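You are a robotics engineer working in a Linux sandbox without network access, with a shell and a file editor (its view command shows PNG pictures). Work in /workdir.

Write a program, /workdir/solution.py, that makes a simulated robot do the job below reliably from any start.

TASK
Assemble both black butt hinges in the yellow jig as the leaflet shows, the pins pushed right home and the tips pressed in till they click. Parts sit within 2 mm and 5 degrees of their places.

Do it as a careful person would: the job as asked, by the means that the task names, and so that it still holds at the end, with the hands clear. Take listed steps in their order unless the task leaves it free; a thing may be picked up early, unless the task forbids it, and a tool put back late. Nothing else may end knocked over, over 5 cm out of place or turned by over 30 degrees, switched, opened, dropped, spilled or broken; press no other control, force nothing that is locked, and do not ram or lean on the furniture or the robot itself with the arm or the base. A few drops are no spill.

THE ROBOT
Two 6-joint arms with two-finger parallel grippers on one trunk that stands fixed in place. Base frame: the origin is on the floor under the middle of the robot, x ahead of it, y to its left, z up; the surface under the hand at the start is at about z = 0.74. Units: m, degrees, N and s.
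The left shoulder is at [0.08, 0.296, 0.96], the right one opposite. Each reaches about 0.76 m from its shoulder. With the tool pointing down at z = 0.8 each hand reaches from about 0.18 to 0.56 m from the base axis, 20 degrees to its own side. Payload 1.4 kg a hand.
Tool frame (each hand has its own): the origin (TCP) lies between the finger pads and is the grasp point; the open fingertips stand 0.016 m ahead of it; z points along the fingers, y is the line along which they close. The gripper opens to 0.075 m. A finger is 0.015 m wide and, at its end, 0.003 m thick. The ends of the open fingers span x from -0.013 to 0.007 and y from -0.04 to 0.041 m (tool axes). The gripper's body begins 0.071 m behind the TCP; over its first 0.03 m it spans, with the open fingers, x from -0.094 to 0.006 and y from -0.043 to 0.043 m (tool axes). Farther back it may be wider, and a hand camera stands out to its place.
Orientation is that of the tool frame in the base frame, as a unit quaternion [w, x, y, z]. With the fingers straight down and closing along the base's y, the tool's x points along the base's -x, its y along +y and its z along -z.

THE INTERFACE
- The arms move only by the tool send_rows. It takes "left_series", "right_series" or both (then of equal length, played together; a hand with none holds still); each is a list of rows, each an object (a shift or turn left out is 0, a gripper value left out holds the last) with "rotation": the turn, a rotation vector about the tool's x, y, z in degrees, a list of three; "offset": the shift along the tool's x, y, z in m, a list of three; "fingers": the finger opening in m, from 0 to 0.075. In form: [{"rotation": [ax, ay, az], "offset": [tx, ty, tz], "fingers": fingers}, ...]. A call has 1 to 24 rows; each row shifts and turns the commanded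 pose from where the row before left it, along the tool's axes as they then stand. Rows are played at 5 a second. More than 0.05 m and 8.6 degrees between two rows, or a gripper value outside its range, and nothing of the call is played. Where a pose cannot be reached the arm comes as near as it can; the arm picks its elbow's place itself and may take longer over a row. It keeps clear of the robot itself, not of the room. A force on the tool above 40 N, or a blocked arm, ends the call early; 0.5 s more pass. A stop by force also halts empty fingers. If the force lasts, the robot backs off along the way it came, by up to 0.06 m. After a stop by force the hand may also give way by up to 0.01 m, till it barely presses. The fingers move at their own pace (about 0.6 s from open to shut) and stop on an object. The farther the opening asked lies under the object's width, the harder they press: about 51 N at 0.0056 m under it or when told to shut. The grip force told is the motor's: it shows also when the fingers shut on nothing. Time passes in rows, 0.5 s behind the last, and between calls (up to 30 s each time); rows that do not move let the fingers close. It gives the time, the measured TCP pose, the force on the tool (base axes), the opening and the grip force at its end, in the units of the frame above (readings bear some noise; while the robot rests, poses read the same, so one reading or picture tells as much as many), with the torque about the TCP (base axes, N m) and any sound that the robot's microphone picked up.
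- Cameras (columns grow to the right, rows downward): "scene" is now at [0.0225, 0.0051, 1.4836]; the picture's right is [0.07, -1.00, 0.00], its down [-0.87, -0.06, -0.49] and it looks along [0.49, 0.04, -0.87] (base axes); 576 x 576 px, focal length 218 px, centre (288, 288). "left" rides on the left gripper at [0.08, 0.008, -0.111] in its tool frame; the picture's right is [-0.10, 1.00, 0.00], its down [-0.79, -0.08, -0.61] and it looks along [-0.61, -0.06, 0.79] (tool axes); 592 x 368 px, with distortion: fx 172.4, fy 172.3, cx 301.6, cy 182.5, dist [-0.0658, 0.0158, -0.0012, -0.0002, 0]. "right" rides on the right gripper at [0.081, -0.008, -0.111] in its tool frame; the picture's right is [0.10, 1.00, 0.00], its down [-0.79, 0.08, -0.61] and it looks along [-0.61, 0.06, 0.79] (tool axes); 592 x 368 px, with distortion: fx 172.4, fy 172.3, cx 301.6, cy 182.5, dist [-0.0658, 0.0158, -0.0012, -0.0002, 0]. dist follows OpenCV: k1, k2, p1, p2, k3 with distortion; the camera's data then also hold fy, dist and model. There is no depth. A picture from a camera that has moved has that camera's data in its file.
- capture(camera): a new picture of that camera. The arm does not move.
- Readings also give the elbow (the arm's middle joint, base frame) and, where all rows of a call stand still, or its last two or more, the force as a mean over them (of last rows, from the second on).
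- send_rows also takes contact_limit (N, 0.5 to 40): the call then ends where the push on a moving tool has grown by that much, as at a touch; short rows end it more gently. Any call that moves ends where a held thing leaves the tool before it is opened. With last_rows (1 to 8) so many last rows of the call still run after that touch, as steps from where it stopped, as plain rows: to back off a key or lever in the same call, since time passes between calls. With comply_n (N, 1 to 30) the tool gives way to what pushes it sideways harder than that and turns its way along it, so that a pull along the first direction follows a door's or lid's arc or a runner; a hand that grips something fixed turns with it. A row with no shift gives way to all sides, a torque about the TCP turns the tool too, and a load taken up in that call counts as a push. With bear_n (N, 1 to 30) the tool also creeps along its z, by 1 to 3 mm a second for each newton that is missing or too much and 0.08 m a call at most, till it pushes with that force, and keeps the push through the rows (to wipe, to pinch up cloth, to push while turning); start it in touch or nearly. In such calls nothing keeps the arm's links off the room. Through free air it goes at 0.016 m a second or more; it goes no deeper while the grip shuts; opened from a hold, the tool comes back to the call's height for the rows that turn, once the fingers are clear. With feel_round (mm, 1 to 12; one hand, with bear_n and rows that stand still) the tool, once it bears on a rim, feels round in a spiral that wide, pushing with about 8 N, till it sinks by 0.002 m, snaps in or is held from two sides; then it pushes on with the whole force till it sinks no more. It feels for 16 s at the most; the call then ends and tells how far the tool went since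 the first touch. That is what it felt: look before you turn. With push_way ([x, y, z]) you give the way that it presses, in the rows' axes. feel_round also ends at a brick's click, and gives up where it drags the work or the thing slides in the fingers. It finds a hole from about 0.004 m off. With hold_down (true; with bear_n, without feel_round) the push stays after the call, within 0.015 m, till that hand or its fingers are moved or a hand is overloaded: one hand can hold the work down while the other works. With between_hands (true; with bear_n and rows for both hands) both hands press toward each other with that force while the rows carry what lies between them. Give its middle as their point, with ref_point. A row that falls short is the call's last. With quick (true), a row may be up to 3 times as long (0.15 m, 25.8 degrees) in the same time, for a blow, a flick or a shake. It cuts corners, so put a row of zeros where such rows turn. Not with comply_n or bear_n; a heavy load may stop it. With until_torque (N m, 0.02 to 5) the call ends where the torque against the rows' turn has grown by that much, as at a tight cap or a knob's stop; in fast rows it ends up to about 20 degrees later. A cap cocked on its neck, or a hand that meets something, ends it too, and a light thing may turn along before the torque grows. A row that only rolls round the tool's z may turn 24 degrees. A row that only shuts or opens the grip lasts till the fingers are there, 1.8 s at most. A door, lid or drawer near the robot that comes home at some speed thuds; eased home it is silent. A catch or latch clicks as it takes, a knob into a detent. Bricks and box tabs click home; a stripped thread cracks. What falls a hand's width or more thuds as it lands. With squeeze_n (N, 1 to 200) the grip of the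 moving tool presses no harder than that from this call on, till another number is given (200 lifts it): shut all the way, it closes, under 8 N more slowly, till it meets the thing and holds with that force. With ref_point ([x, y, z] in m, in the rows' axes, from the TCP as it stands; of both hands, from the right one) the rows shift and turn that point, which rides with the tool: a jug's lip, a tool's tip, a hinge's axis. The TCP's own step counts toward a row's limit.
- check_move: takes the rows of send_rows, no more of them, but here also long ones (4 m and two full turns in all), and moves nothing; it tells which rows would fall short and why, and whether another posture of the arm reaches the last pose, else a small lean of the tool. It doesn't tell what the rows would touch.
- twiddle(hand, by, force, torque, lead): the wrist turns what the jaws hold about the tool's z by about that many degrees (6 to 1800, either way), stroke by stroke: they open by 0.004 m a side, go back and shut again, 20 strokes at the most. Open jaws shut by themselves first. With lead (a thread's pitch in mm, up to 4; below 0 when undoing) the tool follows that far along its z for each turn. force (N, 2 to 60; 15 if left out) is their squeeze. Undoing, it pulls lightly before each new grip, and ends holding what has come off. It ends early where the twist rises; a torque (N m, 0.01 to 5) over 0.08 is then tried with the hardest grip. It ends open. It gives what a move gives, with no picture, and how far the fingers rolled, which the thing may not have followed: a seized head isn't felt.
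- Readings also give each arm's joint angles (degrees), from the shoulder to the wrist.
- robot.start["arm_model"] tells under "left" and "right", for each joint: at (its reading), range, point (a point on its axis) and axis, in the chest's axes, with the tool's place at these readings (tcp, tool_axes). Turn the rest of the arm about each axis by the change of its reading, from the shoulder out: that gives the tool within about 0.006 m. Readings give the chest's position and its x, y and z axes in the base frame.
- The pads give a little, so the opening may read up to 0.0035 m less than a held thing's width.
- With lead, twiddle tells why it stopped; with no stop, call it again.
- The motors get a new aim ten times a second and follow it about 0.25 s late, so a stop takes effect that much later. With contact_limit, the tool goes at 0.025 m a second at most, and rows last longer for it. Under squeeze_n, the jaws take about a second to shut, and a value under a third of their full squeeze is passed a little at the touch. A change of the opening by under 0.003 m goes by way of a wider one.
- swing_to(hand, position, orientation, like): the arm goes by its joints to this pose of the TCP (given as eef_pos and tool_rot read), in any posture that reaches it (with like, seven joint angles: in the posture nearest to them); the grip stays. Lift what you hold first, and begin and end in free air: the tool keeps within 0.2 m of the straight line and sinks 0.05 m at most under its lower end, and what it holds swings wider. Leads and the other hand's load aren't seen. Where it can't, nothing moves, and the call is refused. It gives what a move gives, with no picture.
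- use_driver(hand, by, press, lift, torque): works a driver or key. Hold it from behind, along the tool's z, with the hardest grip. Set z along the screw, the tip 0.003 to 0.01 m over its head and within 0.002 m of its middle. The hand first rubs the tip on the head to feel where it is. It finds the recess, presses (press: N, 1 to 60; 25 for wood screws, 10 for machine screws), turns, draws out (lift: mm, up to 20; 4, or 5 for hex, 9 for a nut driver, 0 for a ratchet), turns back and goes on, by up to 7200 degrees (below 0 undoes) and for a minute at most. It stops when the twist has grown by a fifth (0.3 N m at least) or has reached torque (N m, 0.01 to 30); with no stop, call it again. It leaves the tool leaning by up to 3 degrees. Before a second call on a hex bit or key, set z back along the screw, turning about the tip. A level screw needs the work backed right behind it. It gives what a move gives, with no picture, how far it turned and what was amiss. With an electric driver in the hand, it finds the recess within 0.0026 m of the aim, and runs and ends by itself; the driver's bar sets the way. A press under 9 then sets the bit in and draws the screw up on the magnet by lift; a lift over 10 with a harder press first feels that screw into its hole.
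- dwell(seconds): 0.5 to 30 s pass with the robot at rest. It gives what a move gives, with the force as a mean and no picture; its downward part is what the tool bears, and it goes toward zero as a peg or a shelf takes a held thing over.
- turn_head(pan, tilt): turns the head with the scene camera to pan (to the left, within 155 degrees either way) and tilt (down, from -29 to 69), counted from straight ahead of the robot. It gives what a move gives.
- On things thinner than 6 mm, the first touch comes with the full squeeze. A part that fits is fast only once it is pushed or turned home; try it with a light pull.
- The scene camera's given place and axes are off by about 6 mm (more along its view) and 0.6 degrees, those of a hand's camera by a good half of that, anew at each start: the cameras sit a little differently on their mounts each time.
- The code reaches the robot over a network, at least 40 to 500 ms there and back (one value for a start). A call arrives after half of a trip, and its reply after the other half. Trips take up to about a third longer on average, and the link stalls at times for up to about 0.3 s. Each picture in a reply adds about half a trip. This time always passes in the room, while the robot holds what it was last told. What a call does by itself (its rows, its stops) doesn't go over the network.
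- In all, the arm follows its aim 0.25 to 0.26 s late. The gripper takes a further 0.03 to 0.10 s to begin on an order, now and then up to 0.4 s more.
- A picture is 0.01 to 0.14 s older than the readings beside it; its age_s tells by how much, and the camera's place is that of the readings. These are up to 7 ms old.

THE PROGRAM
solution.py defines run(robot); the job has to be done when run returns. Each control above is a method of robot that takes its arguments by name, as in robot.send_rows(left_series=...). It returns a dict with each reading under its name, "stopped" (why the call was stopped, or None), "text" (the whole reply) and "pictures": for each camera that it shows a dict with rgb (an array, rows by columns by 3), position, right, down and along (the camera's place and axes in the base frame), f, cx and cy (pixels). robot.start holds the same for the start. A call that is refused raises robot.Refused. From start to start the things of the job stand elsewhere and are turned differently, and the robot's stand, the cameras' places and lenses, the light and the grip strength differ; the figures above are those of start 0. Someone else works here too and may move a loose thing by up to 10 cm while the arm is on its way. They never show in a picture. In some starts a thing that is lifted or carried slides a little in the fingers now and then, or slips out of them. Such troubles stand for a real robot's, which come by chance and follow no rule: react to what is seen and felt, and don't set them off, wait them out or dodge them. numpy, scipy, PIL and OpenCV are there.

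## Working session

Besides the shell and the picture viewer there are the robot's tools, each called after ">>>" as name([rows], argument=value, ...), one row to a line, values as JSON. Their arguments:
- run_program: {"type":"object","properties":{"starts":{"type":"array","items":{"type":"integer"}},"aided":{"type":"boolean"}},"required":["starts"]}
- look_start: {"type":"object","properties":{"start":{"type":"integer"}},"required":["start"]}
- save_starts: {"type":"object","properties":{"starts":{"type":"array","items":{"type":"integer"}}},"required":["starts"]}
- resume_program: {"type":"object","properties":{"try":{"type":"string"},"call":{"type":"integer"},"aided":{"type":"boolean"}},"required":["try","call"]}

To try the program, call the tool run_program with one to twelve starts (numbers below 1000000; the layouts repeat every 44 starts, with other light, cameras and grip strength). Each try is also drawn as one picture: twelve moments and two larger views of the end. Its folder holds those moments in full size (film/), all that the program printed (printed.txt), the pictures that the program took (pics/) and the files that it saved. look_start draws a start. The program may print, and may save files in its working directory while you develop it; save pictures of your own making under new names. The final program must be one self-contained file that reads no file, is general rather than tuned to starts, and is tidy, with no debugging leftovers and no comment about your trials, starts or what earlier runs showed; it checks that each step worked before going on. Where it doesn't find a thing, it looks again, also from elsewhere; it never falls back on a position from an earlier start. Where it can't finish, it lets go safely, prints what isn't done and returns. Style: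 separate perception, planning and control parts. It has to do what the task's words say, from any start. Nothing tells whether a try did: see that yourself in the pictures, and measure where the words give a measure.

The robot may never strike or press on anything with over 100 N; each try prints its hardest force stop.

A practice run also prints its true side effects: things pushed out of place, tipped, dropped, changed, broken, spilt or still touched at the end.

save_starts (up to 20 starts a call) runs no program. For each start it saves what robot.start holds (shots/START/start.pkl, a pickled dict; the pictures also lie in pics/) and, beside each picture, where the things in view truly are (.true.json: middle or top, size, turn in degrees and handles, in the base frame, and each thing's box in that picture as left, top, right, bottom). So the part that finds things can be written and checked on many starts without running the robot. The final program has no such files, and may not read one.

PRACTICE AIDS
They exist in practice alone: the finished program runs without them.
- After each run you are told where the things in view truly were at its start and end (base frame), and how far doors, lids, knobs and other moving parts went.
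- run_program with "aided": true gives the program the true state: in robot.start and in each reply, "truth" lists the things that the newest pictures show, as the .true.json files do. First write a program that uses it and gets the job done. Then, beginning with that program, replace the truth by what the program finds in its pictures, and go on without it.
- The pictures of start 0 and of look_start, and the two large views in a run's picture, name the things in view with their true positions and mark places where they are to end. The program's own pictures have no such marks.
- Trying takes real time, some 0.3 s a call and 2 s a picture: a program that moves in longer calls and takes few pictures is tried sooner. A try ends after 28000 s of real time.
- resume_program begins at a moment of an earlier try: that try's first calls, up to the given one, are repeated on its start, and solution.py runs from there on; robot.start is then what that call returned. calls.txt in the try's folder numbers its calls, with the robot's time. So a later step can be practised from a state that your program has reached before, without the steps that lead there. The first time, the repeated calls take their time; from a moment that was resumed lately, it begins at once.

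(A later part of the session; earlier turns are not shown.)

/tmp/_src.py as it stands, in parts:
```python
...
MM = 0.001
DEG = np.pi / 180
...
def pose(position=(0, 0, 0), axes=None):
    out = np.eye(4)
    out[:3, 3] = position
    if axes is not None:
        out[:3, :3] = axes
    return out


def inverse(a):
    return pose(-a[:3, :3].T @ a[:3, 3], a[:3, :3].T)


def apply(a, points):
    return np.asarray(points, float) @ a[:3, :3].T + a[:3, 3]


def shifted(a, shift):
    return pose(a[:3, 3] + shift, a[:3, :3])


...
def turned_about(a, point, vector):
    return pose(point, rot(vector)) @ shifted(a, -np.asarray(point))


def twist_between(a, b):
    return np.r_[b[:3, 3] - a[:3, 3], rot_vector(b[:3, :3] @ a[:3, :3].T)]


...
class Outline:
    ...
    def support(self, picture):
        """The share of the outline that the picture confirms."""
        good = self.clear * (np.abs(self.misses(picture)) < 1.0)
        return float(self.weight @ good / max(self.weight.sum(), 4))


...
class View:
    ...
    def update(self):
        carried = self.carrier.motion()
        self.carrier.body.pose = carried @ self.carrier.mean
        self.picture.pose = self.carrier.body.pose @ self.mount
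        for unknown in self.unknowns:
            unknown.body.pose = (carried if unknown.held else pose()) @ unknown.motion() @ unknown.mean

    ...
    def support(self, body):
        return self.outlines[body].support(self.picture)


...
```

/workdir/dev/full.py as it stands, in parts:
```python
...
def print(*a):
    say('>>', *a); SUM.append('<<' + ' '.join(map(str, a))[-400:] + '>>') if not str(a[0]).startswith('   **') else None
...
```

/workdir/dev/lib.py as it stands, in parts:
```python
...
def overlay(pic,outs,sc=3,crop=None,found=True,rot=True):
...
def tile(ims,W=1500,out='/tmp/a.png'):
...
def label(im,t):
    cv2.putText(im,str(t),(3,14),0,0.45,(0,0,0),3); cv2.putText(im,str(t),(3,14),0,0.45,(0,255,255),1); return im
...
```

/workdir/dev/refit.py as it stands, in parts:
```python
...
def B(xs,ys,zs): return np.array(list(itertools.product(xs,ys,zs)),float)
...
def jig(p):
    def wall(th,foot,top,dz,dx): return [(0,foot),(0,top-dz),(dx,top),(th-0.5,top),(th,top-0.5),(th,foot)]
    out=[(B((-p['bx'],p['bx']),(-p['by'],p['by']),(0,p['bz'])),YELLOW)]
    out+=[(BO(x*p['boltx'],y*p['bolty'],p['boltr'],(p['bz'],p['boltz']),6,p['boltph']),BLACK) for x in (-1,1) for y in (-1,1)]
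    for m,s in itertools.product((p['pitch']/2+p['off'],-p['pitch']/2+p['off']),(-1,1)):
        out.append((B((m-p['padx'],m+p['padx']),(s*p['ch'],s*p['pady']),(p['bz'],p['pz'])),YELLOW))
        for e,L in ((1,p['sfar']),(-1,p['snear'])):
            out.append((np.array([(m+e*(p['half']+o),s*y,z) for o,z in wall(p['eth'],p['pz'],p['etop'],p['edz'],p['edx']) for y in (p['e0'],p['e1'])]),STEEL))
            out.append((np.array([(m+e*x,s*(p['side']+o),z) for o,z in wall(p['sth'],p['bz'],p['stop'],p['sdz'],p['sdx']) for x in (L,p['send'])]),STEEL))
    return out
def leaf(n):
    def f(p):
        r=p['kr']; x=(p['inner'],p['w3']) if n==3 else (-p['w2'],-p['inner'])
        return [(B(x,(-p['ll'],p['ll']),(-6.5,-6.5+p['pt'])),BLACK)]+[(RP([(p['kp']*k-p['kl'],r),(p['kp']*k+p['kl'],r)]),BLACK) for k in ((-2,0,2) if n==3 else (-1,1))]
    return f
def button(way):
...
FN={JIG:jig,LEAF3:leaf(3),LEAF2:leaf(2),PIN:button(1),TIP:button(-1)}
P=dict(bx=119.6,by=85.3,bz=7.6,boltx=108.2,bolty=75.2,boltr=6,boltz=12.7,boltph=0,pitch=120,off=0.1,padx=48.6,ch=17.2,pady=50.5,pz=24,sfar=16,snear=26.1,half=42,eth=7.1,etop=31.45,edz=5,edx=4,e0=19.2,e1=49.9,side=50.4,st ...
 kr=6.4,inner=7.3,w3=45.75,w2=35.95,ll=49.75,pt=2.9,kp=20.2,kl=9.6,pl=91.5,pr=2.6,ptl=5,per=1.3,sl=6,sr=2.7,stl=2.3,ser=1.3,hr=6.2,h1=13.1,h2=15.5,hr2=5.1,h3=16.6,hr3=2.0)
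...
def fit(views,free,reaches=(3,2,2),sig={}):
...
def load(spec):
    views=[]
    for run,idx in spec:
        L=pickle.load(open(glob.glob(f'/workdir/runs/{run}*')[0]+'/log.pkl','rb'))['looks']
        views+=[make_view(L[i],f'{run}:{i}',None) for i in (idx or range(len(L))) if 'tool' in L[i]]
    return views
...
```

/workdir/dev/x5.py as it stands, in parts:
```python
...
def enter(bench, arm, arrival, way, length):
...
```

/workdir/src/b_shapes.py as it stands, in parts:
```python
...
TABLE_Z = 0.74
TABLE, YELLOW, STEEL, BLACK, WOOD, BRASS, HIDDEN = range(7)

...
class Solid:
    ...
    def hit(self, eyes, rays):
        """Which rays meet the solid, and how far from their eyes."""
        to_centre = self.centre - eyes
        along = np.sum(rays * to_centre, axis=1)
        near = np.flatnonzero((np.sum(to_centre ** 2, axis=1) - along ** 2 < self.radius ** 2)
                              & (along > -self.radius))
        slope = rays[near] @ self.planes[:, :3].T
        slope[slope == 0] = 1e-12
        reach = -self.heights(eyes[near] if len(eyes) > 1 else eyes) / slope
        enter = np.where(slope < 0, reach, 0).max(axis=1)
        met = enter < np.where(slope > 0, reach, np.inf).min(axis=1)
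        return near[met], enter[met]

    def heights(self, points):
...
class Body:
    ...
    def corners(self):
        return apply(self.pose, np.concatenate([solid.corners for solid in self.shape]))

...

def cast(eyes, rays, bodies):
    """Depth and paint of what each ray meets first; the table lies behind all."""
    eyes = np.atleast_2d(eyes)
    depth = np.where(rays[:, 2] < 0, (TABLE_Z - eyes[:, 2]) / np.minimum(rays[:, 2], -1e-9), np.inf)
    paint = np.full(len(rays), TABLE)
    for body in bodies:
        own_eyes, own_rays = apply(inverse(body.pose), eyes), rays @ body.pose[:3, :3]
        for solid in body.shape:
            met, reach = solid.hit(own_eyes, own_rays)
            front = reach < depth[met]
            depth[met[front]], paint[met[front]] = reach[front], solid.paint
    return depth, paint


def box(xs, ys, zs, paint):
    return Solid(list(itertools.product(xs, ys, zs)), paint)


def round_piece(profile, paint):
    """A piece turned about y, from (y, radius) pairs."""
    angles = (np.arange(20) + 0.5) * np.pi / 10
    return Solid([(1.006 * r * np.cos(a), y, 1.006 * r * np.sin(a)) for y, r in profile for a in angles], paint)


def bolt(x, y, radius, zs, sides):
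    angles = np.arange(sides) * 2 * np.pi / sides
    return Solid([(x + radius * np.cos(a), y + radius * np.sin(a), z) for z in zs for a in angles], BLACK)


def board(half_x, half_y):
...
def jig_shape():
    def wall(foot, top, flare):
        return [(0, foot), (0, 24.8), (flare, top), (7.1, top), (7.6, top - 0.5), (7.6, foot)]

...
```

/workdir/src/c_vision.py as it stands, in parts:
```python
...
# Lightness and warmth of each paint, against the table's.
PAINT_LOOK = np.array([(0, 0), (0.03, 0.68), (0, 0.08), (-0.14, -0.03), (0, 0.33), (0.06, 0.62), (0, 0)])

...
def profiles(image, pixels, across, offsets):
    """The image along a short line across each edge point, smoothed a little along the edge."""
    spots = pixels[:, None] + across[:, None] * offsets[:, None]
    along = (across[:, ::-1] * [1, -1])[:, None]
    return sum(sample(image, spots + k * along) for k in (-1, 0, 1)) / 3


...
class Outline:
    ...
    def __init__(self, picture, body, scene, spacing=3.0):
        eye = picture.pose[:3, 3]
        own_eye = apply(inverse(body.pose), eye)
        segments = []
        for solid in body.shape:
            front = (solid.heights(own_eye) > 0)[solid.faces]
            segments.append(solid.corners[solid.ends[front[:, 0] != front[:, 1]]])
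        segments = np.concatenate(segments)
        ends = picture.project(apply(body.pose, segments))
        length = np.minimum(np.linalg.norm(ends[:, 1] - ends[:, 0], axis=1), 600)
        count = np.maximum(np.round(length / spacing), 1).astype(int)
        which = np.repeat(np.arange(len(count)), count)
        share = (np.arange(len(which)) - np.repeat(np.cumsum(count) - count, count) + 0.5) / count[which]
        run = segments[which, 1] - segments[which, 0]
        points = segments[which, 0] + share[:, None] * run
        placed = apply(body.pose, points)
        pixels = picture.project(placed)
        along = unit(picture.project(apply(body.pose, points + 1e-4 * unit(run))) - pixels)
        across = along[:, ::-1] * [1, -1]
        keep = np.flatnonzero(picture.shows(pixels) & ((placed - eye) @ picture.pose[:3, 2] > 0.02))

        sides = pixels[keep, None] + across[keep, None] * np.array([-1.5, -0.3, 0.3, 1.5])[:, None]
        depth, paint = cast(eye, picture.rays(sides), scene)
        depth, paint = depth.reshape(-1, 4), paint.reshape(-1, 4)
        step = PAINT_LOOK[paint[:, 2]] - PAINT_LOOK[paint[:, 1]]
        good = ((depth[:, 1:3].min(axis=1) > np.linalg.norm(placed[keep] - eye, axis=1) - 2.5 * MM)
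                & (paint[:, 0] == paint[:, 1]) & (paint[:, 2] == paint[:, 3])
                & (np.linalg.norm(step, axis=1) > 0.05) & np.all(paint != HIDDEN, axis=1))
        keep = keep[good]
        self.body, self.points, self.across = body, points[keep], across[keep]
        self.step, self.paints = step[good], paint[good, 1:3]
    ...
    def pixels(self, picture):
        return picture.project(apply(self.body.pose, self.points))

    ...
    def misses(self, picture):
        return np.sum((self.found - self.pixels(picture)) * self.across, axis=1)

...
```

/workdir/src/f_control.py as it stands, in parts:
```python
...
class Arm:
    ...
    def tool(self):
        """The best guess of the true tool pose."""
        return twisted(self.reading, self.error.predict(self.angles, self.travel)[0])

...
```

View /tmp/a.png

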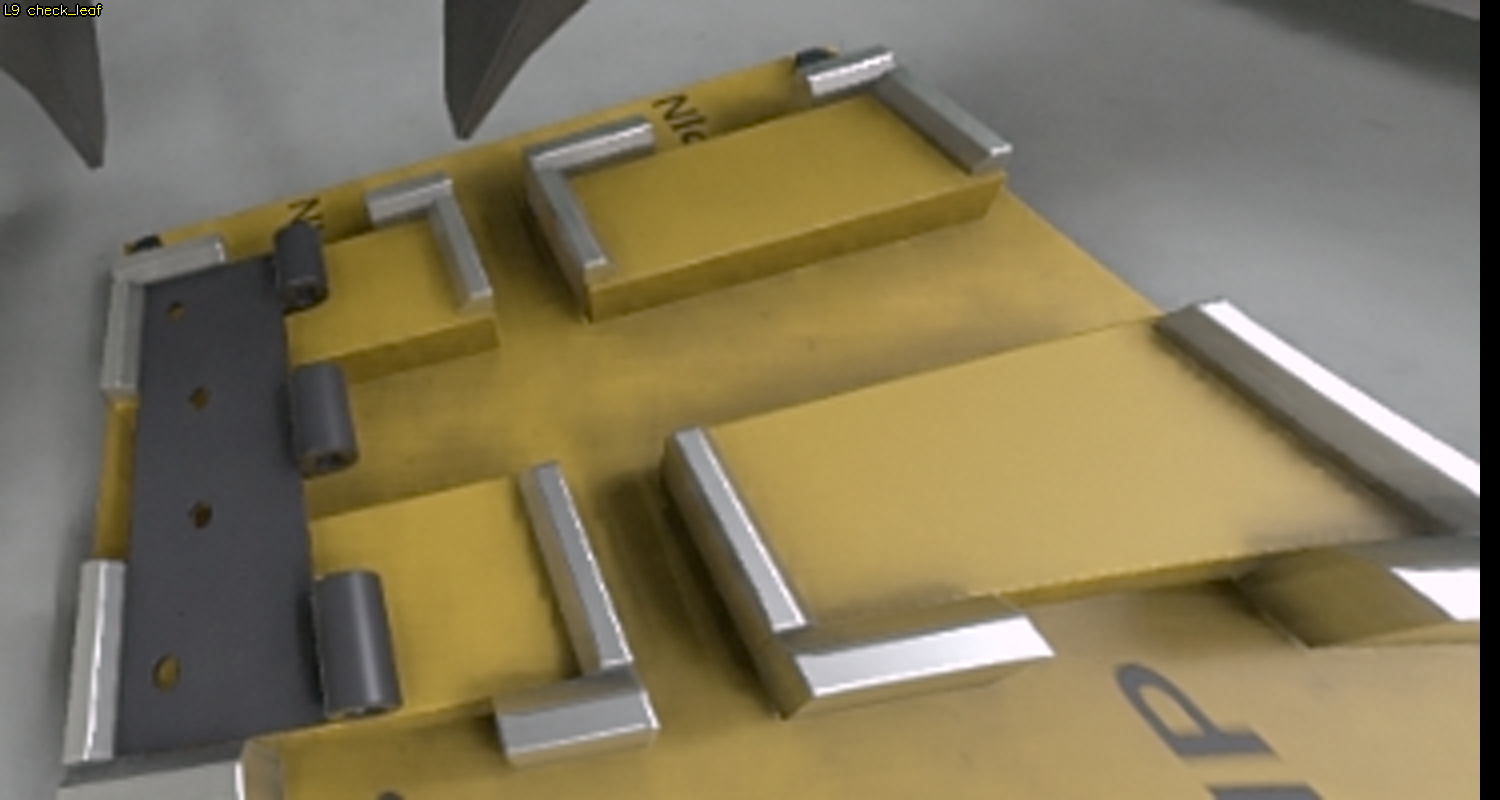

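```bash
cd /workdir && cp -r src /tmp/src_before_mirror && python3 - <<'E'
import re
p='src/b_shapes.py'; s=open(p).read()
s=s.replace("TABLE, YELLOW, STEEL, BLACK, WOOD, BRASS, HIDDEN = range(7)","TABLE, YELLOW, SHADED, MIRRORED, STEEL, BLACK, WOOD, BRASS, HIDDEN = range(9)")
s=s.replace('''        """Which rays meet the solid, and how far from their eyes."""''','''        """Which rays meet the solid, how far from their eyes, and the normals of the faces met."""''')
s=s.replace('''        enter = np.where(slope < 0, reach, 0).max(axis=1)
        met = enter < np.where(slope > 0, reach, np.inf).min(axis=1)
        return near[met], enter[met]
''','''        enter = np.where(slope < 0, reach, 0)
        met = enter.max(axis=1) < np.where(slope > 0, reach, np.inf).min(axis=1)
        return near[met], enter[met].max(axis=1), self.planes[enter[met].argmax(axis=1), :3]
''')
old=s[s.index("def cast("):s.index("def box(")]
new='''def cast(eyes, rays, bodies):
    """Depth, paint and normal of what each ray meets first; the table lies behind all."""
    eyes = np.atleast_2d(eyes)
    depth = np.where(rays[:, 2] < 0, (TABLE_Z - eyes[:, 2]) / np.minimum(rays[:, 2], -1e-9), np.inf)
    paint, normals = np.full(len(rays), TABLE), np.tile(Z, (len(rays), 1))
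    for body in bodies:
        own_eyes, own_rays = apply(inverse(body.pose), eyes), rays @ body.pose[:3, :3]
        for solid in body.shape:
            met, reach, faces = solid.hit(own_eyes, own_rays)
            front = reach < depth[met]
            met = met[front]
            depth[met], paint[met], normals[met] = reach[front], solid.paint, faces[front] @ body.pose[:3, :3].T
    return depth, paint, normals


def render(eye, rays, bodies):
    """Depth and look along each ray: upright yellow faces lie in shade, and steel mirrors the yellow."""
    depth, paint, normals = cast(eye, rays, bodies)
    paint[(paint == YELLOW) & (normals[:, 2] < 0.5)] = SHADED
    steel = np.flatnonzero((paint == STEEL) & (normals[:, 2] < 0.9))
    if len(steel):
        rays, normals = rays[steel], normals[steel]
        bounced = rays - 2 * normals * np.sum(rays * normals, axis=1, keepdims=True)
        beyond = cast(eye + rays * depth[steel, None] + 0.01 * MM * normals, bounced, bodies)[1]
        paint[steel[beyond == YELLOW]] = MIRRORED
    return depth, paint


'''
s=s.replace(old,new); open(p,'w').write(s)
p='src/c_vision.py'; s=open(p).read()
s=s.replace("PAINT_LOOK = np.array([(0, 0), (0.03, 0.68), (0, 0.08), (-0.14, -0.03), (0, 0.33), (0.06, 0.62), (0, 0)])","PAINT_LOOK = np.array([(0, 0), (0.03, 0.68), (-0.07, 0.68), (-0.01, 0.66), (0, 0.08), (-0.14, -0.03), (0, 0.33),\n                       (0.06, 0.62), (0, 0)])")
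s=s.replace('''            segments.append(solid.corners[solid.ends[front[:, 0] != front[:, 1]]])''','''            shown = front.any(axis=1) if solid.paint in (YELLOW, STEEL) else front[:, 0] != front[:, 1]
            segments.append(solid.corners[solid.ends[shown]])''')
s=s.replace("depth, paint = cast(eye, picture.rays(sides), scene)","depth, paint = render(eye, picture.rays(sides), scene)")
open(p,'w').write(s)
p='src/b_shapes.py'; s=open(p).read()
s=s.replace("return [(0, foot), (0, 24.8), (flare, top), (7.1, top), (7.6, top - 0.5), (7.6, foot)]","return [(0, foot), (0, 24.8), (flare, top), (7.4, top), (7.4, foot)]")
open(p,'w').write(s)
E
cat > dev/stats.py <<'E'
# per paint pair: observed look on both sides, share confirmed, mean miss
import sys; sys.path.insert(0,'/workdir/dev')
from refit import *
NAMES='TABLE YELLOW SHADED MIRRORED STEEL BLACK WOOD BRASS HIDDEN'.split()
def stats(views):
    T={}
    for v in views:
        for o in v.outs:
            look=profiles(v.pic.look,o.pixels(v.pic),o.across,np.array([-1.5,1.5])); m=o.misses(v.pic)
            for i in range(len(m)):
                a,b=o.paints[i]; s=1 if a<b else -1
                T.setdefault((min(a,b),max(a,b)),[]).append((*(s*(look[i,1]-look[i,0])),o.clear[i]*(abs(m[i])<1),s*m[i] if o.clear[i]>0.5 else np.nan,o.weight[i]))
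    for (a,b),r in sorted(T.items()):
        r=np.array(r)
        print(f'{NAMES[a]:8}>{NAMES[b]:8} n={r[:,4].sum():6.0f} step',np.percentile(r[:,0],(15,50,85)).round(2),np.percentile(r[:,1],(15,50,85)).round(2),'model',(PAINT_LOOK[b]-PAINT_LOOK[a]).round(2),f'ok {np.average(r[:,2],weights=r[:,4]):.2f} miss {np.nanmedian(r[:,3]):.2f} mad {np.nanmedian(abs(r[:,3]-np.nanmedian(r[:,3]))):.2f}')
E
python3 - <<'E'
s=open('/workdir/dev/refit.py').read()
s=s.replace("return [(0,foot),(0,top-dz),(dx,top),(th-0.5,top),(th,top-0.5),(th,foot)]","return [(0,foot),(0,top-dz),(dx,top),(th,top),(th,foot)]")
s=s.replace("""for k in ((-2,0,2) if n==3 else (-1,1))]
""","""for k in ((-2,0,2) if n==3 else (-1,1))]+[(B((0,x[0] if n==3 else x[1]),(p['kp']*k-p['kl'],p['kp']*k+p['kl']),(-6.5,-6.5+p['pt'])),BLACK) for k in ((-2,0,2) if n==3 else (-1,1))]
""")
open('/workdir/dev/refit.py','w').write(s)
E
cat > /tmp/r1.py <<'E'
import sys; sys.path.insert(0,'/workdir/dev')
from stats import *
P.update(bx=119.2,by=85.2,bz=7.3,boltx=108.3,bolty=74.7,boltr=6.2,boltz=12,off=0,ch=17.4,pady=50.4,half=41.65,eth=7.4,etop=30.9,edz=5,edx=3,e0=19,e1=49.8,side=50.25,sth=7.4,stop=32.2,sdz=5,sdx=3,send=49,kr=6.3,inner=7.6,w3=46.1,w2=35.8,ll=49.85,pt=2.95,kp=20.25,kl=9.4)
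views=load([('010',[1,2,3,4,5,7,8,9,10,11,12,14]),('014',[0,1,2,3,4,6,13,14,17,18,19,21]),('016',[4,6,9,10,14,16,18,19,26,27,32]),('017_start0',[5,8,9,10,11,12,17,18,20]),('017_start1',[9,11,13,14,19,21,24,37,40,53,54])])
free=[k for k in P if k not in ('pitch','pz','ptl','per','stl','ser')]
t=time.time(); fit(views,free,(4,3,3,3,2,2,2,2),dict(boltph=10)); print(time.time()-t)
stats(views); pickle.dump(P,open('/tmp/P.pkl','wb'))
for v in views: print(v.name,(twist_between(v.tool0,v.tool)*U).round(1),end=' | ')
tile([label(overlay(v.pic,v.outs,4,c),v.name) for v in views for n,c in (('017_start0:9',(0,0,370,200)),) if v.name==n])
E
python3 /tmp/r1.py
```

```text
n 34230 med|r| 0.367 >1px 0.188
n 34111 med|r| 0.256 >1px 0.09
n 33584 med|r| 0.237 >1px 0.086
n 33645 med|r| 0.231 >1px 0.09
n 32124 med|r| 0.216 >1px 0.06
n 32054 med|r| 0.208 >1px 0.062
n 31984 med|r| 0.206 >1px 0.061
n 32048 med|r| 0.206 >1px 0.06
bx=120.14(0.03) by=85.69(0.02) bz=6.85(0.02) boltx=109.19(0.05) bolty=74.68(0.03) boltr=6.19(0.02) boltz=12.14(0.07) boltph=-0.05(0.53) off=0.29(0.03) padx=49.11(0.02) ch=17.71(0.02) pady=50.20(0.02) sfar=15.89(0.03) snear=26.35(0.03) half=41.86(0.06) eth=7.22(0.06) etop=30.94(0.03) edz=4.68(0.07) edx=2.17(0.07) e0=18.89(0.03) e1=49.66(0.08) side=50.99(0.03) sth=7.07(0.03) stop=31.82(0.03) sdz=4.29(0.05) sdx=2.31(0.03) send=49.03(0.02) kr=6.11(0.03) inner=7.81(0.04) w3=46.27(0.06) w2=35.70(0.06) ll=49.82(0.04) pt=3.06(0.06) kp=20.25(0.02) kl=9.28(0.02) pl=91.13(1.19) pr=2.90(0.07) sl=5.38(0.63) sr=2.70(2.00) hr=6.40(0.05) h1=12.47(0.37) h2=15.00(0.31) hr2=5.29(0.21) h3=15.66(0.35) hr3=3.33(1.48)
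35.84495997428894
TABLE   >YELLOW   n=  3303 step [-0.01  0.04  0.08] [0.35 0.45 0.51] model [0.03 0.68] ok 0.97 miss 0.02 mad 0.10
TABLE   >SHADED   n=  2831 step [-0.2   0.01  0.06] [0.38 0.5  0.54] model [-0.07  0.68] ok 0.94 miss 0.28 mad 0.13
TABLE   >MIRRORED n=    26 step [-0.13 -0.1  -0.  ] [0.04 0.15 0.19] model [-0.01  0.66] ok 0.36 miss -0.19 mad 0.19
TABLE   >STEEL    n=  2948 step [-0.06  0.06  0.14] [-0.02  0.    0.05] model [0.   0.08] ok 0.28 miss 0.03 mad 0.24
TABLE   >BLACK    n=   625 step [-0.29 -0.17 -0.05] [-0.08 -0.03  0.03] model [-0.14 -0.03] ok 0.93 miss 0.04 mad 0.14
TABLE   >WOOD     n=  2848 step [-0.04 -0.    0.05] [0.18 0.21 0.24] model [0.   0.33] ok 0.98 miss -0.01 mad 0.08
TABLE   >BRASS    n=   108 step [-0.18 -0.11 -0.01] [0.28 0.45 0.51] model [0.06 0.62] ok 0.97 miss 0.04 mad 0.11
YELLOW  >SHADED   n=  8612 step [-0.19 -0.09 -0.  ] [-0.05  0.08  0.2 ] model [-0.1  0. ] ok 0.69 miss 0.43 mad 0.28
YELLOW  >STEEL    n=  2162 step [-0.04  0.02  0.18] [-0.5  -0.46 -0.29] model [-0.03 -0.6 ] ok 0.90 miss -0.01 mad 0.15
YELLOW  >BLACK    n=  2755 step [-0.27 -0.18 -0.06] [-0.46 -0.34 -0.05] model [-0.17 -0.71] ok 0.75 miss 0.08 mad 0.16
YELLOW  >BRASS    n=   120 step [-0.02  0.03  0.12] [-0.12 -0.04  0.05] model [ 0.03 -0.06] ok 0.62 miss -0.07 mad 0.35
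SHADED  >MIRRORED n=  2047 step [0.01 0.06 0.11] [-0.28 -0.23 -0.1 ] model [ 0.06 -0.02] ok 0.80 miss -0.08 mad 0.20
SHADED  >STEEL    n=   103 step [0.04 0.14 0.23] [-0.57 -0.48 -0.26] model [ 0.07 -0.6 ] ok 0.93 miss -0.13 mad 0.24
SHADED  >BLACK    n=   392 step [-0.18 -0.08  0.03] [-0.54 -0.39 -0.25] model [-0.07 -0.71] ok 0.64 miss 0.24 mad 0.32
SHADED  >BRASS    n=    60 step [0.07 0.24 0.31] [-0.15 -0.02  0.08] model [ 0.13 -0.06] ok 0.86 miss -0.09 mad 0.18
MIRRORED>STEEL    n=  4227 step [0.02 0.08 0.18] [-0.4  -0.31 -0.18] model [ 0.01 -0.58] ok 0.80 miss 0.00 mad 0.23
MIRRORED>BLACK    n=    90 step [-0.19 -0.12 -0.06] [-0.31 -0.22 -0.1 ] model [-0.13 -0.69] ok 0.71 miss 0.14 mad 0.13
MIRRORED>BRASS    n=     6 step [0.03 0.04 0.06] [-0.01  0.06  0.07] model [ 0.07 -0.04] ok 0.71 miss 0.10 mad 0.56
STEEL   >BLACK    n=  1145 step [-0.31 -0.21 -0.15] [-0.08 -0.04  0.03] model [-0.14 -0.11] ok 0.95 miss -0.13 mad 0.16
BLACK   >WOOD     n=  2461 step [-0.04  0.11  0.2 ] [0.14 0.22 0.26] model [0.14 0.36] ok 0.93 miss 0.02 mad 0.11
BLACK   >BRASS    n=    91 step [0.   0.17 0.27] [0.05 0.29 0.47] model [0.2  0.65] ok 0.78 miss 0.05 mad 0.15
WOOD    >BRASS    n=   225 step [-0.16 -0.02  0.08] [0.1  0.23 0.37] model [0.06 0.29] ok 0.76 miss 0.07 mad 0.18
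010:1 [-0.3  0.   0.1 -0.  -0.2  0. ] | 010:2 [-0.2 -0.   0.1  0.  -0.1 -0. ] | 010:3 [-0.4  0.   0.2 -0.1 -0.2  0.1] | 010:4 [ 0.4  0.  -0.1  0.1  0.1 -0.1] | 010:5 [ 0.3  0.  -0.3  0.1  0.1 -0.1] | 010:7 [ 0.3  0.3 -0.2 -0.1  0.1 -0.1] | 010:8 [-0.7 -0.2 -0.3  0.  -0.4  0. ] | 010:9 [-0.9  0.  -0.6 -0.  -0.6  0. ] | 010:10 [-0.5  0.1 -0.3 -0.  -0.3  0. ] | 010:11 [ 0.4 -0.3 -0.   0.2  0.1 -0.1] | 010:12 [ 0.3 -0.1 -0.1  0.2  0.  -0. ] | 010:14 [ 0.3 -0.1  0.   0.2  0.  -0. ] | 014:0 [ 0.4 -0.8 -0.2  0.3  0.1  0.1] | 014:1 [ 0.1 -0.   0.   0.   0.  -0. ] | 014:2 [-0.1 -0.1  0.1 -0.1 -0.1 -0.2] | 014:3 [-0.2 -0.1  0.2 -0.  -0.2 -0.1] | 014:4 [ 0.5 -0.   0.2  0.   0.1  0.1] | 014:6 [ 0.2 -0.7  0.4  0.   0.  -0. ] | 014:13 [ 0.2 -0.1  0.5 -0.4 -0.1 -0. ] | 014:14 [ 0.1  0.5  1.  -0.6  0.1 -0.1] | 014:17 [-0.1  0.   0.   0.  -0.2  0. ] | 014:18 [-0.4  0.1  0.  -0.1 -0.3  0. ] | 014:19 [ 0.5  0.1  0.2  0.   0.1 -0.1] | 014:21 [0.3 0.6 0.4 0.1 0.1 0.1] | 016:4 [ 0.2 -0.3  0.3  0.1  0.   0. ] | 016:6 [-0.2 -0.8  0.6 -0.1 -0.  -0.2] | 016:9 [-0.1  0.1  0.2 -0.2 -0.  -0.1] | 016:10 [ 0.4 -0.3  0.3 -0.1  0.1  0. ] | 016:14 [-0.1  0.1  0.1 -0.2  0.  -0.1] | 016:16 [-0.6 -0.1  0.1  0.1 -0.5  0. ] | 016:18 [-0.3  0.   0.   0.  -0.3  0. ] | 016:19 [0.4 0.2 0.5 0.2 0.1 0. ] | 016:26 [-0.  -0.2  0.3  0.2  0.1  0.1] | 016:27 [ 0.5  0.2  0.4  0.2  0.2 -0. ] | 016:32 [-0.1 -0.1  0.3  0.2  0.   0.1] | 017_start0:5 [ 0.6  0.   0.4  0.3  0.2 -0.1] | 017_start0:8 [ 0.6 -0.   0.2  0.3  0.2 -0.1] | 017_start0:9 [ 0.7  2.4  1.  -0.8  0.2 -0.2] | 017_start0:10 [ 0.  -1.2  1.5  0.6  0.1  0.1] | 017_start0:11 [ 0.6  0.2  0.6  0.2  0.2 -0.1] | 017_start0:12 [ 0.5  0.1  0.3  0.2  0.1 -0.1] | 017_start0:17 [ 0.7  2.2  1.  -0.7  0.2 -0.2] | 017_start0:18 [ 0.1 -1.6  1.6  0.7  0.1  0. ] | 017_start0:20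 [ 0.4  0.1  0.3  0.2  0.1 -0.1] | 017_start1:9 [ 0.7  0.1  0.3  0.4  0.2 -0.1] | 017_start1:11 [ 0.7 -0.   0.1  0.7  0.3 -0.1] | 017_start1:13 [ 0.8 -0.5  0.3  1.5  0.3 -0.2] | 017_start1:14 [ 0.1 -0.2  0.8  0.5  0.   0.1] | 017_start1:19 [ 0.5 -0.3  0.8  0.6  0.1 -0.1] | 017_start1:21 [ 0.5  0.1  0.6  0.5  0.  -0.1] | 017_start1:24 [-0.1  0.1  0.7  0.4 -0.   0.2] | 017_start1:37 [ 0.7 -0.7  2.6 -1.2  0.1  0. ] | 017_start1:40 [ 0.1 -1.2  2.3 -0.7 -0.1 -0.2] | 017_start1:53 [ 0.5 -0.7  1.3 -0.5 -0.1 -0. ] | 017_start1:54 [ 0.8 -0.6  0.8 -0.2  0.1  0.1] | 
```

View /tmp/a.png

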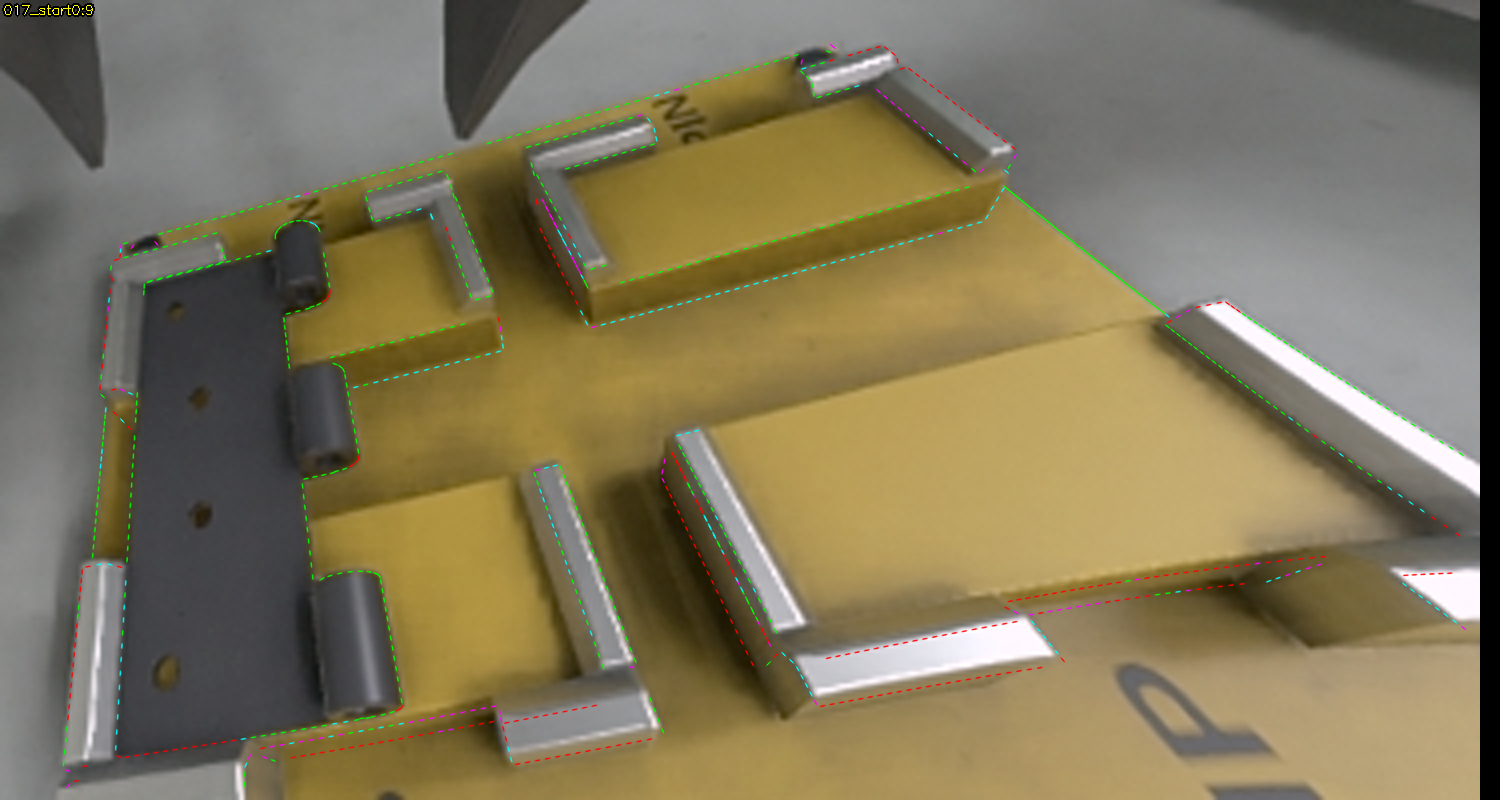

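```bash
cd /workdir && cat > /tmp/r2.py <<'E'
import sys; sys.path.insert(0,'/workdir/dev')
from stats import *
P.update(pickle.load(open('/tmp/P.pkl','rb')))
views=load([('017_start0',[9])])
v=views[0]
for dy in (3,5,7):
    v.tool=v.tool0
    c=(v.tool@v.mount)[:3,3]; 
    v.tool=turned_about(v.tool,np.array([0.45,-0.05,0.76]),np.array([-dy*0.35*DEG,0,0]))
    v.tool=shifted(v.tool,np.array([0,0,0]))
    print('init',(twist_between(v.tool0,v.tool)*U).round(1))
    fit(views,['hr'],(8,6,4,3,2,2))
    print((twist_between(v.tool0,v.tool)*U).round(1),[round(o.support(v.pic),2) for o in v.outs], [(twist_between(i['pose0'],i['pose'])*U).round(1) for i in v.items if i['root'] is not None])
tile([label(overlay(v.pic,v.outs,4,(0,0,370,200)),v.name)])
E
python3 /tmp/r2.py
```

```text
init [ 0.   1.3 -0.6 -1.1  0.  -0. ]
n 991 med|r| 1.418 >1px 0.639
n 962 med|r| 0.579 >1px 0.336
n 952 med|r| 0.429 >1px 0.228
n 927 med|r| 0.365 >1px 0.16
n 866 med|r| 0.314 >1px 0.073
n 872 med|r| 0.27 >1px 0.062
hr=6.40(2.00)
[ 0.7  3.5  1.5 -1.   0.2 -0.3] [0.73, 0.87] [array([ 0. , -0.4,  0. ,  0. , -0. , -0.3])]
init [ 0.   2.2 -1.  -1.8 -0.  -0. ]
n 1015 med|r| 1.602 >1px 0.625
n 987 med|r| 0.59 >1px 0.353
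n 952 med|r| 0.416 >1px 0.22
n 925 med|r| 0.371 >1px 0.159
n 862 med|r| 0.318 >1px 0.068
n 875 med|r| 0.267 >1px 0.064
hr=6.40(2.00)
[ 0.7  3.5  1.5 -1.   0.2 -0.3] [0.73, 0.87] [array([ 0. , -0.4,  0. ,  0. , -0. , -0.3])]
init [ 0.   3.1 -1.4 -2.4  0.   0. ]
n 1003 med|r| 1.485 >1px 0.622
n 984 med|r| 0.751 >1px 0.396
n 954 med|r| 0.43 >1px 0.217
n 921 med|r| 0.37 >1px 0.148
n 864 med|r| 0.315 >1px 0.057
n 874 med|r| 0.269 >1px 0.068
hr=6.40(2.00)
[ 0.7  3.5  1.5 -1.   0.2 -0.3] [0.73, 0.87] [array([ 0. , -0.4,  0. ,  0. , -0. , -0.3])]
```

View /tmp/a.png

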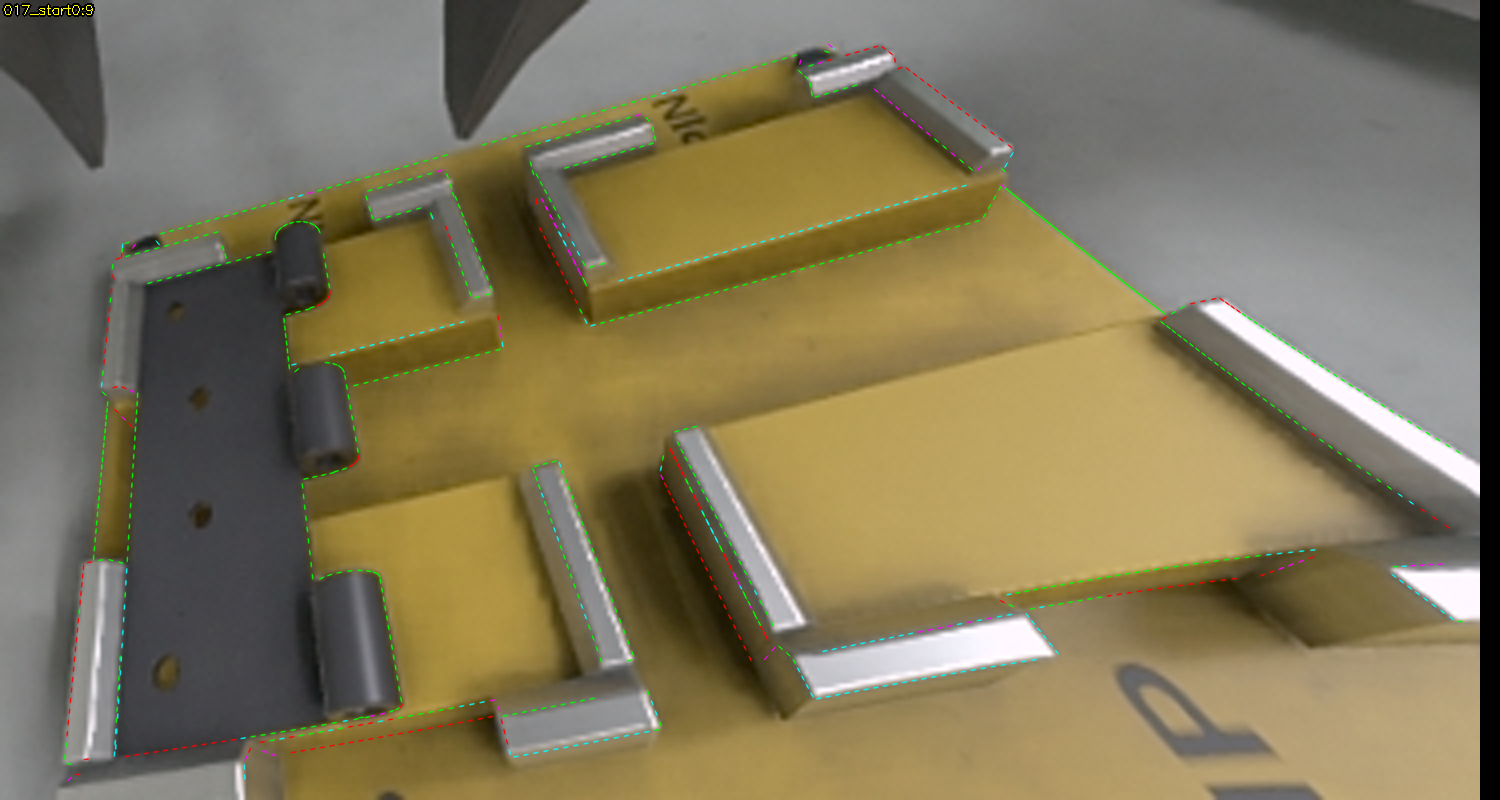

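```bash
cd /workdir && python3 - <<'E'
s=open('/workdir/dev/refit.py').read()
s=s.replace("def BO(","""def BB(xs,ys,zs,b):
    sx,sy=np.sign(xs[1]-xs[0]),np.sign(ys[1]-ys[0])
    return np.r_[B(xs,ys,(zs[0],zs[1]-b)),B((xs[0]+sx*b,xs[1]-sx*b),(ys[0]+sy*b,ys[1]-sy*b),zs[1:])]
def BO(""")
s=s.replace("out=[(B((-p['bx'],p['bx']),(-p['by'],p['by']),(0,p['bz'])),YELLOW)]","out=[(BB((-p['bx'],p['bx']),(-p['by'],p['by']),(p['b0'],p['bz']),p['bbev']),YELLOW)]")
s=s.replace("out.append((B((m-p['padx'],m+p['padx']),(s*p['ch'],s*p['pady']),(p['bz'],p['pz'])),YELLOW))","out.append((BB((m-p['padx'],m+p['padx']),(s*p['ch'],s*p['pady']),(p['bz'],p['pz']),p['bev']),YELLOW))")
s=s.replace("P=dict(bx","P=dict(b0=0.2,bev=0.6,bbev=0.6,bx")
open('/workdir/dev/refit.py','w').write(s)
E
cat > /tmp/r1.py <<'E'
import sys; sys.path.insert(0,'/workdir/dev')
from stats import *
P.update(pickle.load(open('/tmp/P.pkl','rb')))
views=load([('010',[1,2,3,4,5,7,8,9,10,11,12,14]),('014',[0,1,2,3,4,6,13,14,17,18,19,21]),('016',[4,6,9,10,14,16,18,19,26,27,32]),('017_start0',[5,8,9,10,11,12,17,18,20,33,41]),('017_start1',[4,9,11,13,14,19,21,24,37,40,53,54])])
fit(views,['hr3'],(9,7,5))
free=[k for k in P if k not in ('pitch','pz','ptl','per','stl','ser','bev','bbev','boltph')]
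t=time.time(); fit(views,free,(5,4,3,3,3,2,2,2,2,2),dict(boltph=10)); print(time.time()-t)
stats(views); pickle.dump(P,open('/tmp/P2.pkl','wb')); pickle.dump({v.name:v.tool for v in views},open('/tmp/ba.pkl','wb'))
for v in views: print(v.name,(twist_between(v.tool0,v.tool)*U).round(1),round(v.outs[0].support(v.pic),2),end=' | ')
tile([label(overlay(v.pic,v.outs,4,c),v.name) for v in views for n,c in (('017_start1:14',(110,0,480,200)),('017_start1:40',(110,0,480,160))) if v.name==n])
E
python3 /tmp/r1.py
```

```text
n 38943 med|r| 0.436 >1px 0.233
n 38392 med|r| 0.305 >1px 0.164
n 37711 med|r| 0.27 >1px 0.13
hr3=3.89(1.33)
n 37661 med|r| 0.255 >1px 0.121
n 36246 med|r| 0.212 >1px 0.089
n 35179 med|r| 0.193 >1px 0.062
n 35056 med|r| 0.18 >1px 0.06
n 35117 med|r| 0.176 >1px 0.06
n 33932 med|r| 0.167 >1px 0.038
n 34529 med|r| 0.16 >1px 0.043
n 34906 med|r| 0.157 >1px 0.043
n 35147 med|r| 0.156 >1px 0.045
n 35136 med|r| 0.154 >1px 0.044
b0=1.67(0.03) bx=119.87(0.03) by=85.84(0.02) bz=7.97(0.02) boltx=108.60(0.04) bolty=74.77(0.03) boltr=6.17(0.02) boltz=13.00(0.07) off=0.16(0.02) padx=48.83(0.02) ch=17.50(0.02) pady=49.90(0.02) sfar=16.00(0.03) snear=26.18(0.03) half=41.71(0.05) eth=7.31(0.05) etop=31.04(0.03) edz=4.53(0.06) edx=2.35(0.05) e0=18.86(0.03) e1=49.48(0.06) side=50.74(0.03) sth=7.29(0.02) stop=32.15(0.03) sdz=4.18(0.05) sdx=2.70(0.03) send=48.99(0.02) kr=6.13(0.03) inner=7.79(0.04) w3=46.20(0.06) w2=35.62(0.06) ll=50.02(0.05) pt=3.23(0.06) kp=20.35(0.02) kl=9.32(0.02) pl=90.78(1.20) pr=2.90(0.07) sl=5.85(0.30) sr=3.21(0.46) hr=6.36(0.04) h1=12.80(0.28) h2=15.35(0.21) hr2=5.10(0.16) h3=15.46(0.34) hr3=4.84(1.78)
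44.744163036346436
TABLE   >YELLOW   n=  5435 step [-0.01  0.04  0.08] [0.35 0.44 0.51] model [0.03 0.68] ok 0.97 miss 0.03 mad 0.10
TABLE   >SHADED   n=  2346 step [-0.2  -0.02  0.05] [0.37 0.53 0.58] model [-0.07  0.68] ok 0.92 miss 0.01 mad 0.18
TABLE   >MIRRORED n=    42 step [-0.15 -0.11 -0.03] [0.04 0.17 0.36] model [-0.01  0.66] ok 0.54 miss -0.41 mad 0.23
TABLE   >STEEL    n=  3204 step [-0.06  0.07  0.14] [-0.02  0.    0.05] model [0.   0.08] ok 0.28 miss 0.06 mad 0.22
TABLE   >BLACK    n=   642 step [-0.29 -0.17 -0.05] [-0.08 -0.03  0.03] model [-0.14 -0.03] ok 0.93 miss 0.03 mad 0.14
TABLE   >WOOD     n=  2839 step [-0.04 -0.    0.05] [0.18 0.21 0.24] model [0.   0.33] ok 0.98 miss -0.01 mad 0.08
TABLE   >BRASS    n=   108 step [-0.18 -0.11 -0.  ] [0.27 0.45 0.51] model [0.06 0.62] ok 0.97 miss 0.04 mad 0.10
YELLOW  >SHADED   n=  8826 step [-0.21 -0.09  0.01] [-0.04  0.12  0.21] model [-0.1  0. ] ok 0.74 miss 0.08 mad 0.15
YELLOW  >STEEL    n=  2285 step [-0.05  0.02  0.18] [-0.5  -0.45 -0.28] model [-0.03 -0.6 ] ok 0.90 miss -0.06 mad 0.20
YELLOW  >BLACK    n=  2874 step [-0.27 -0.18 -0.06] [-0.47 -0.35 -0.06] model [-0.17 -0.71] ok 0.78 miss 0.06 mad 0.16
YELLOW  >BRASS    n=   138 step [-0.02  0.03  0.14] [-0.11 -0.04  0.05] model [ 0.03 -0.06] ok 0.63 miss -0.08 mad 0.35
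SHADED  >MIRRORED n=  2101 step [0.01 0.06 0.11] [-0.29 -0.23 -0.13] model [ 0.06 -0.02] ok 0.79 miss 0.00 mad 0.23
SHADED  >STEEL    n=    77 step [0.06 0.16 0.23] [-0.58 -0.49 -0.28] model [ 0.07 -0.6 ] ok 0.99 miss -0.00 mad 0.26
SHADED  >BLACK    n=   215 step [-0.14 -0.08  0.06] [-0.57 -0.5  -0.25] model [-0.07 -0.71] ok 0.84 miss 0.09 mad 0.17
SHADED  >BRASS    n=    47 step [0.06 0.26 0.31] [-0.18 -0.03  0.08] model [ 0.13 -0.06] ok 0.92 miss -0.13 mad 0.17
MIRRORED>STEEL    n=  4996 step [0.02 0.08 0.18] [-0.4  -0.32 -0.2 ] model [ 0.01 -0.58] ok 0.84 miss -0.03 mad 0.25
MIRRORED>BLACK    n=    85 step [-0.19 -0.12 -0.06] [-0.32 -0.23 -0.1 ] model [-0.13 -0.69] ok 0.76 miss 0.11 mad 0.11
MIRRORED>BRASS    n=     7 step [0.04 0.06 0.07] [0.   0.06 0.07] model [ 0.07 -0.04] ok 0.76 miss -0.33 mad 0.15
STEEL   >BLACK    n=  1267 step [-0.29 -0.21 -0.15] [-0.09 -0.04  0.03] model [-0.14 -0.11] ok 0.94 miss -0.12 mad 0.17
BLACK   >WOOD     n=  2441 step [-0.04  0.11  0.2 ] [0.14 0.22 0.26] model [0.14 0.36] ok 0.93 miss 0.01 mad 0.11
BLACK   >BRASS    n=    90 step [0.01 0.17 0.23] [0.04 0.29 0.48] model [0.2  0.65] ok 0.73 miss 0.06 mad 0.17
WOOD    >BRASS    n=   224 step [-0.16 -0.05  0.09] [0.15 0.28 0.37] model [0.06 0.29] ok 0.93 miss 0.05 mad 0.14
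010:1 [-0.3  0.2  0.1 -0.1 -0.2  0. ] 1.0 | 010:2 [-0.2 -0.   0.1  0.  -0.1 -0. ] 0.99 | 010:3 [-0.4  0.1  0.1 -0.  -0.2  0. ] 1.0 | 010:4 [ 0.3  0.1  0.1 -0.   0.1 -0.1] 0.76 | 010:5 [ 0.2  0.  -0.1 -0.   0.1 -0.1] 0.75 | 010:7 [ 0.2  0.3 -0.  -0.2  0.1 -0.1] 0.75 | 010:8 [-0.8 -0.2 -0.4  0.  -0.4  0. ] 0.99 | 010:9 [-1.   0.  -0.6 -0.  -0.7  0. ] 0.98 | 010:10 [-0.7  0.1 -0.4 -0.  -0.4  0. ] 0.99 | 010:11 [ 0.3 -0.3  0.1  0.1  0.1 -0.2] 0.83 | 010:12 [ 0.2 -0.2  0.1  0.1  0.1 -0.1] 0.8 | 010:14 [ 0.2 -0.2  0.1  0.1  0.1 -0.1] 0.81 | 014:0 [ 0.4 -0.8 -0.2  0.3  0.1  0.1] 0.91 | 014:1 [ 0.1 -0.   0.   0.   0.   0. ] 0.87 | 014:2 [-0.  -0.1  0.1 -0.1 -0.1 -0.2] 0.98 | 014:3 [-0.2 -0.1  0.3 -0.  -0.2 -0.1] 0.89 | 014:4 [ 0.   1.8  0.9 -0.4  0.1  0.1] 0.83 | 014:6 [-0.3  0.9  1.3 -0.4 -0.   0. ] 0.81 | 014:13 [-0.   0.4  0.3 -0.1 -0.   0. ] 0.8 | 014:14 [ 0.1 -0.  -0.2  0.2 -0.   0.1] 0.8 | 014:17 [-0.1  0.   0.   0.  -0.2  0. ] 0.96 | 014:18 [-0.4  0.1  0.  -0.1 -0.3  0. ] 0.94 | 014:19 [ 0.1 -0.9  0.5  0.2  0.1 -0.1] 0.83 | 014:21 [-0.1 -1.   0.6  0.4  0.1 -0.2] 0.86 | 016:4 [ 0.2  1.8  0.9 -0.4  0.1  0.2] 0.82 | 016:6 [-0.8  0.6  1.5 -0.5 -0.1 -0.2] 0.8 | 016:9 [-0.6 -0.1  0.8 -0.1 -0.1 -0.1] 0.85 | 016:10 [ 0.   0.9  0.3 -0.2  0.1  0.1] 0.8 | 016:14 [-0.6 -0.2  0.8 -0.1 -0.1 -0.1] 0.87 | 016:16 [-1.7 -0.4  0.2  0.3 -1.4 -0. ] 0.91 | 016:18 [-0.3 -0.   0.1  0.  -0.3  0. ] 0.93 | 016:19 [ 0.2 -0.9  0.7  0.3  0.1 -0.1] 0.83 | 016:26 [-0.2  0.   0.8  0.2  0.1  0.1] 0.91 | 016:27 [ 0.3 -1.   0.5  0.3  0.1 -0.2] 0.83 | 016:32 [-0.3  0.   0.8  0.2  0.   0.1] 0.88 | 017_start0:5 [ 0.5 -0.   0.6  0.2  0.2 -0.1] 0.75 | 017_start0:8 [ 0.5  0.1  0.5  0.2  0.2 -0.1] 0.76 | 017_start0:9 [ 0.5  3.8  1.7 -1.2  0.1 -0.2] 0.79 | 017_start0:10 [-0.2 -0.5  1.9  0.4  0.1  0.1] 0.79 | 017_start0:11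 [ 0.4  0.2  0.7  0.   0.1 -0.1] 0.77 | 017_start0:12 [ 0.4  0.1  0.5  0.1  0.1 -0.1] 0.78 | 017_start0:17 [ 0.5  3.4  1.6 -1.1  0.1 -0.2] 0.77 | 017_start0:18 [-0.1 -0.7  2.   0.4  0.1  0. ] 0.78 | 017_start0:20 [ 0.4  0.1  0.6  0.1  0.1 -0.1] 0.77 | 017_start0:33 [ 0.5  3.4  1.7 -1.1  0.1 -0.1] 0.77 | 017_start0:41 [ 0.5  3.3  1.4 -1.1  0.2 -0.2] 0.77 | 017_start1:4 [-0.1  0.   1.6  0.2  0.  -0. ] 0.79 | 017_start1:9 [ 0.5 -0.   0.5  0.2  0.2 -0.1] 0.63 | 017_start1:11 [ 0.5 -0.2  0.3  0.4  0.2 -0.1] 0.64 | 017_start1:13 [ 0.6 -0.7  0.5  1.2  0.3 -0.2] 0.65 | 017_start1:14 [-0.   0.1  1.   0.2 -0.   0.2] 0.78 | 017_start1:19 [ 0.4 -0.4  0.8  0.4  0.1 -0.1] 0.72 | 017_start1:21 [ 0.3 -0.2  0.7  0.4  0.1 -0.1] 0.72 | 017_start1:24 [-0.3  0.3  0.9  0.1 -0.1  0.3] 0.75 | 017_start1:37 [ 0.3  0.5  2.1 -0.8  0.   0.1] 0.87 | 017_start1:40 [-0.2 -0.1  1.7 -0.4 -0.1 -0.1] 0.91 | 017_start1:53 [ 0.3 -0.   0.9 -0.2 -0.   0.1] 0.88 | 017_start1:54 [ 0.4  0.5  0.8 -0.4  0.1  0.1] 0.82 | 
```

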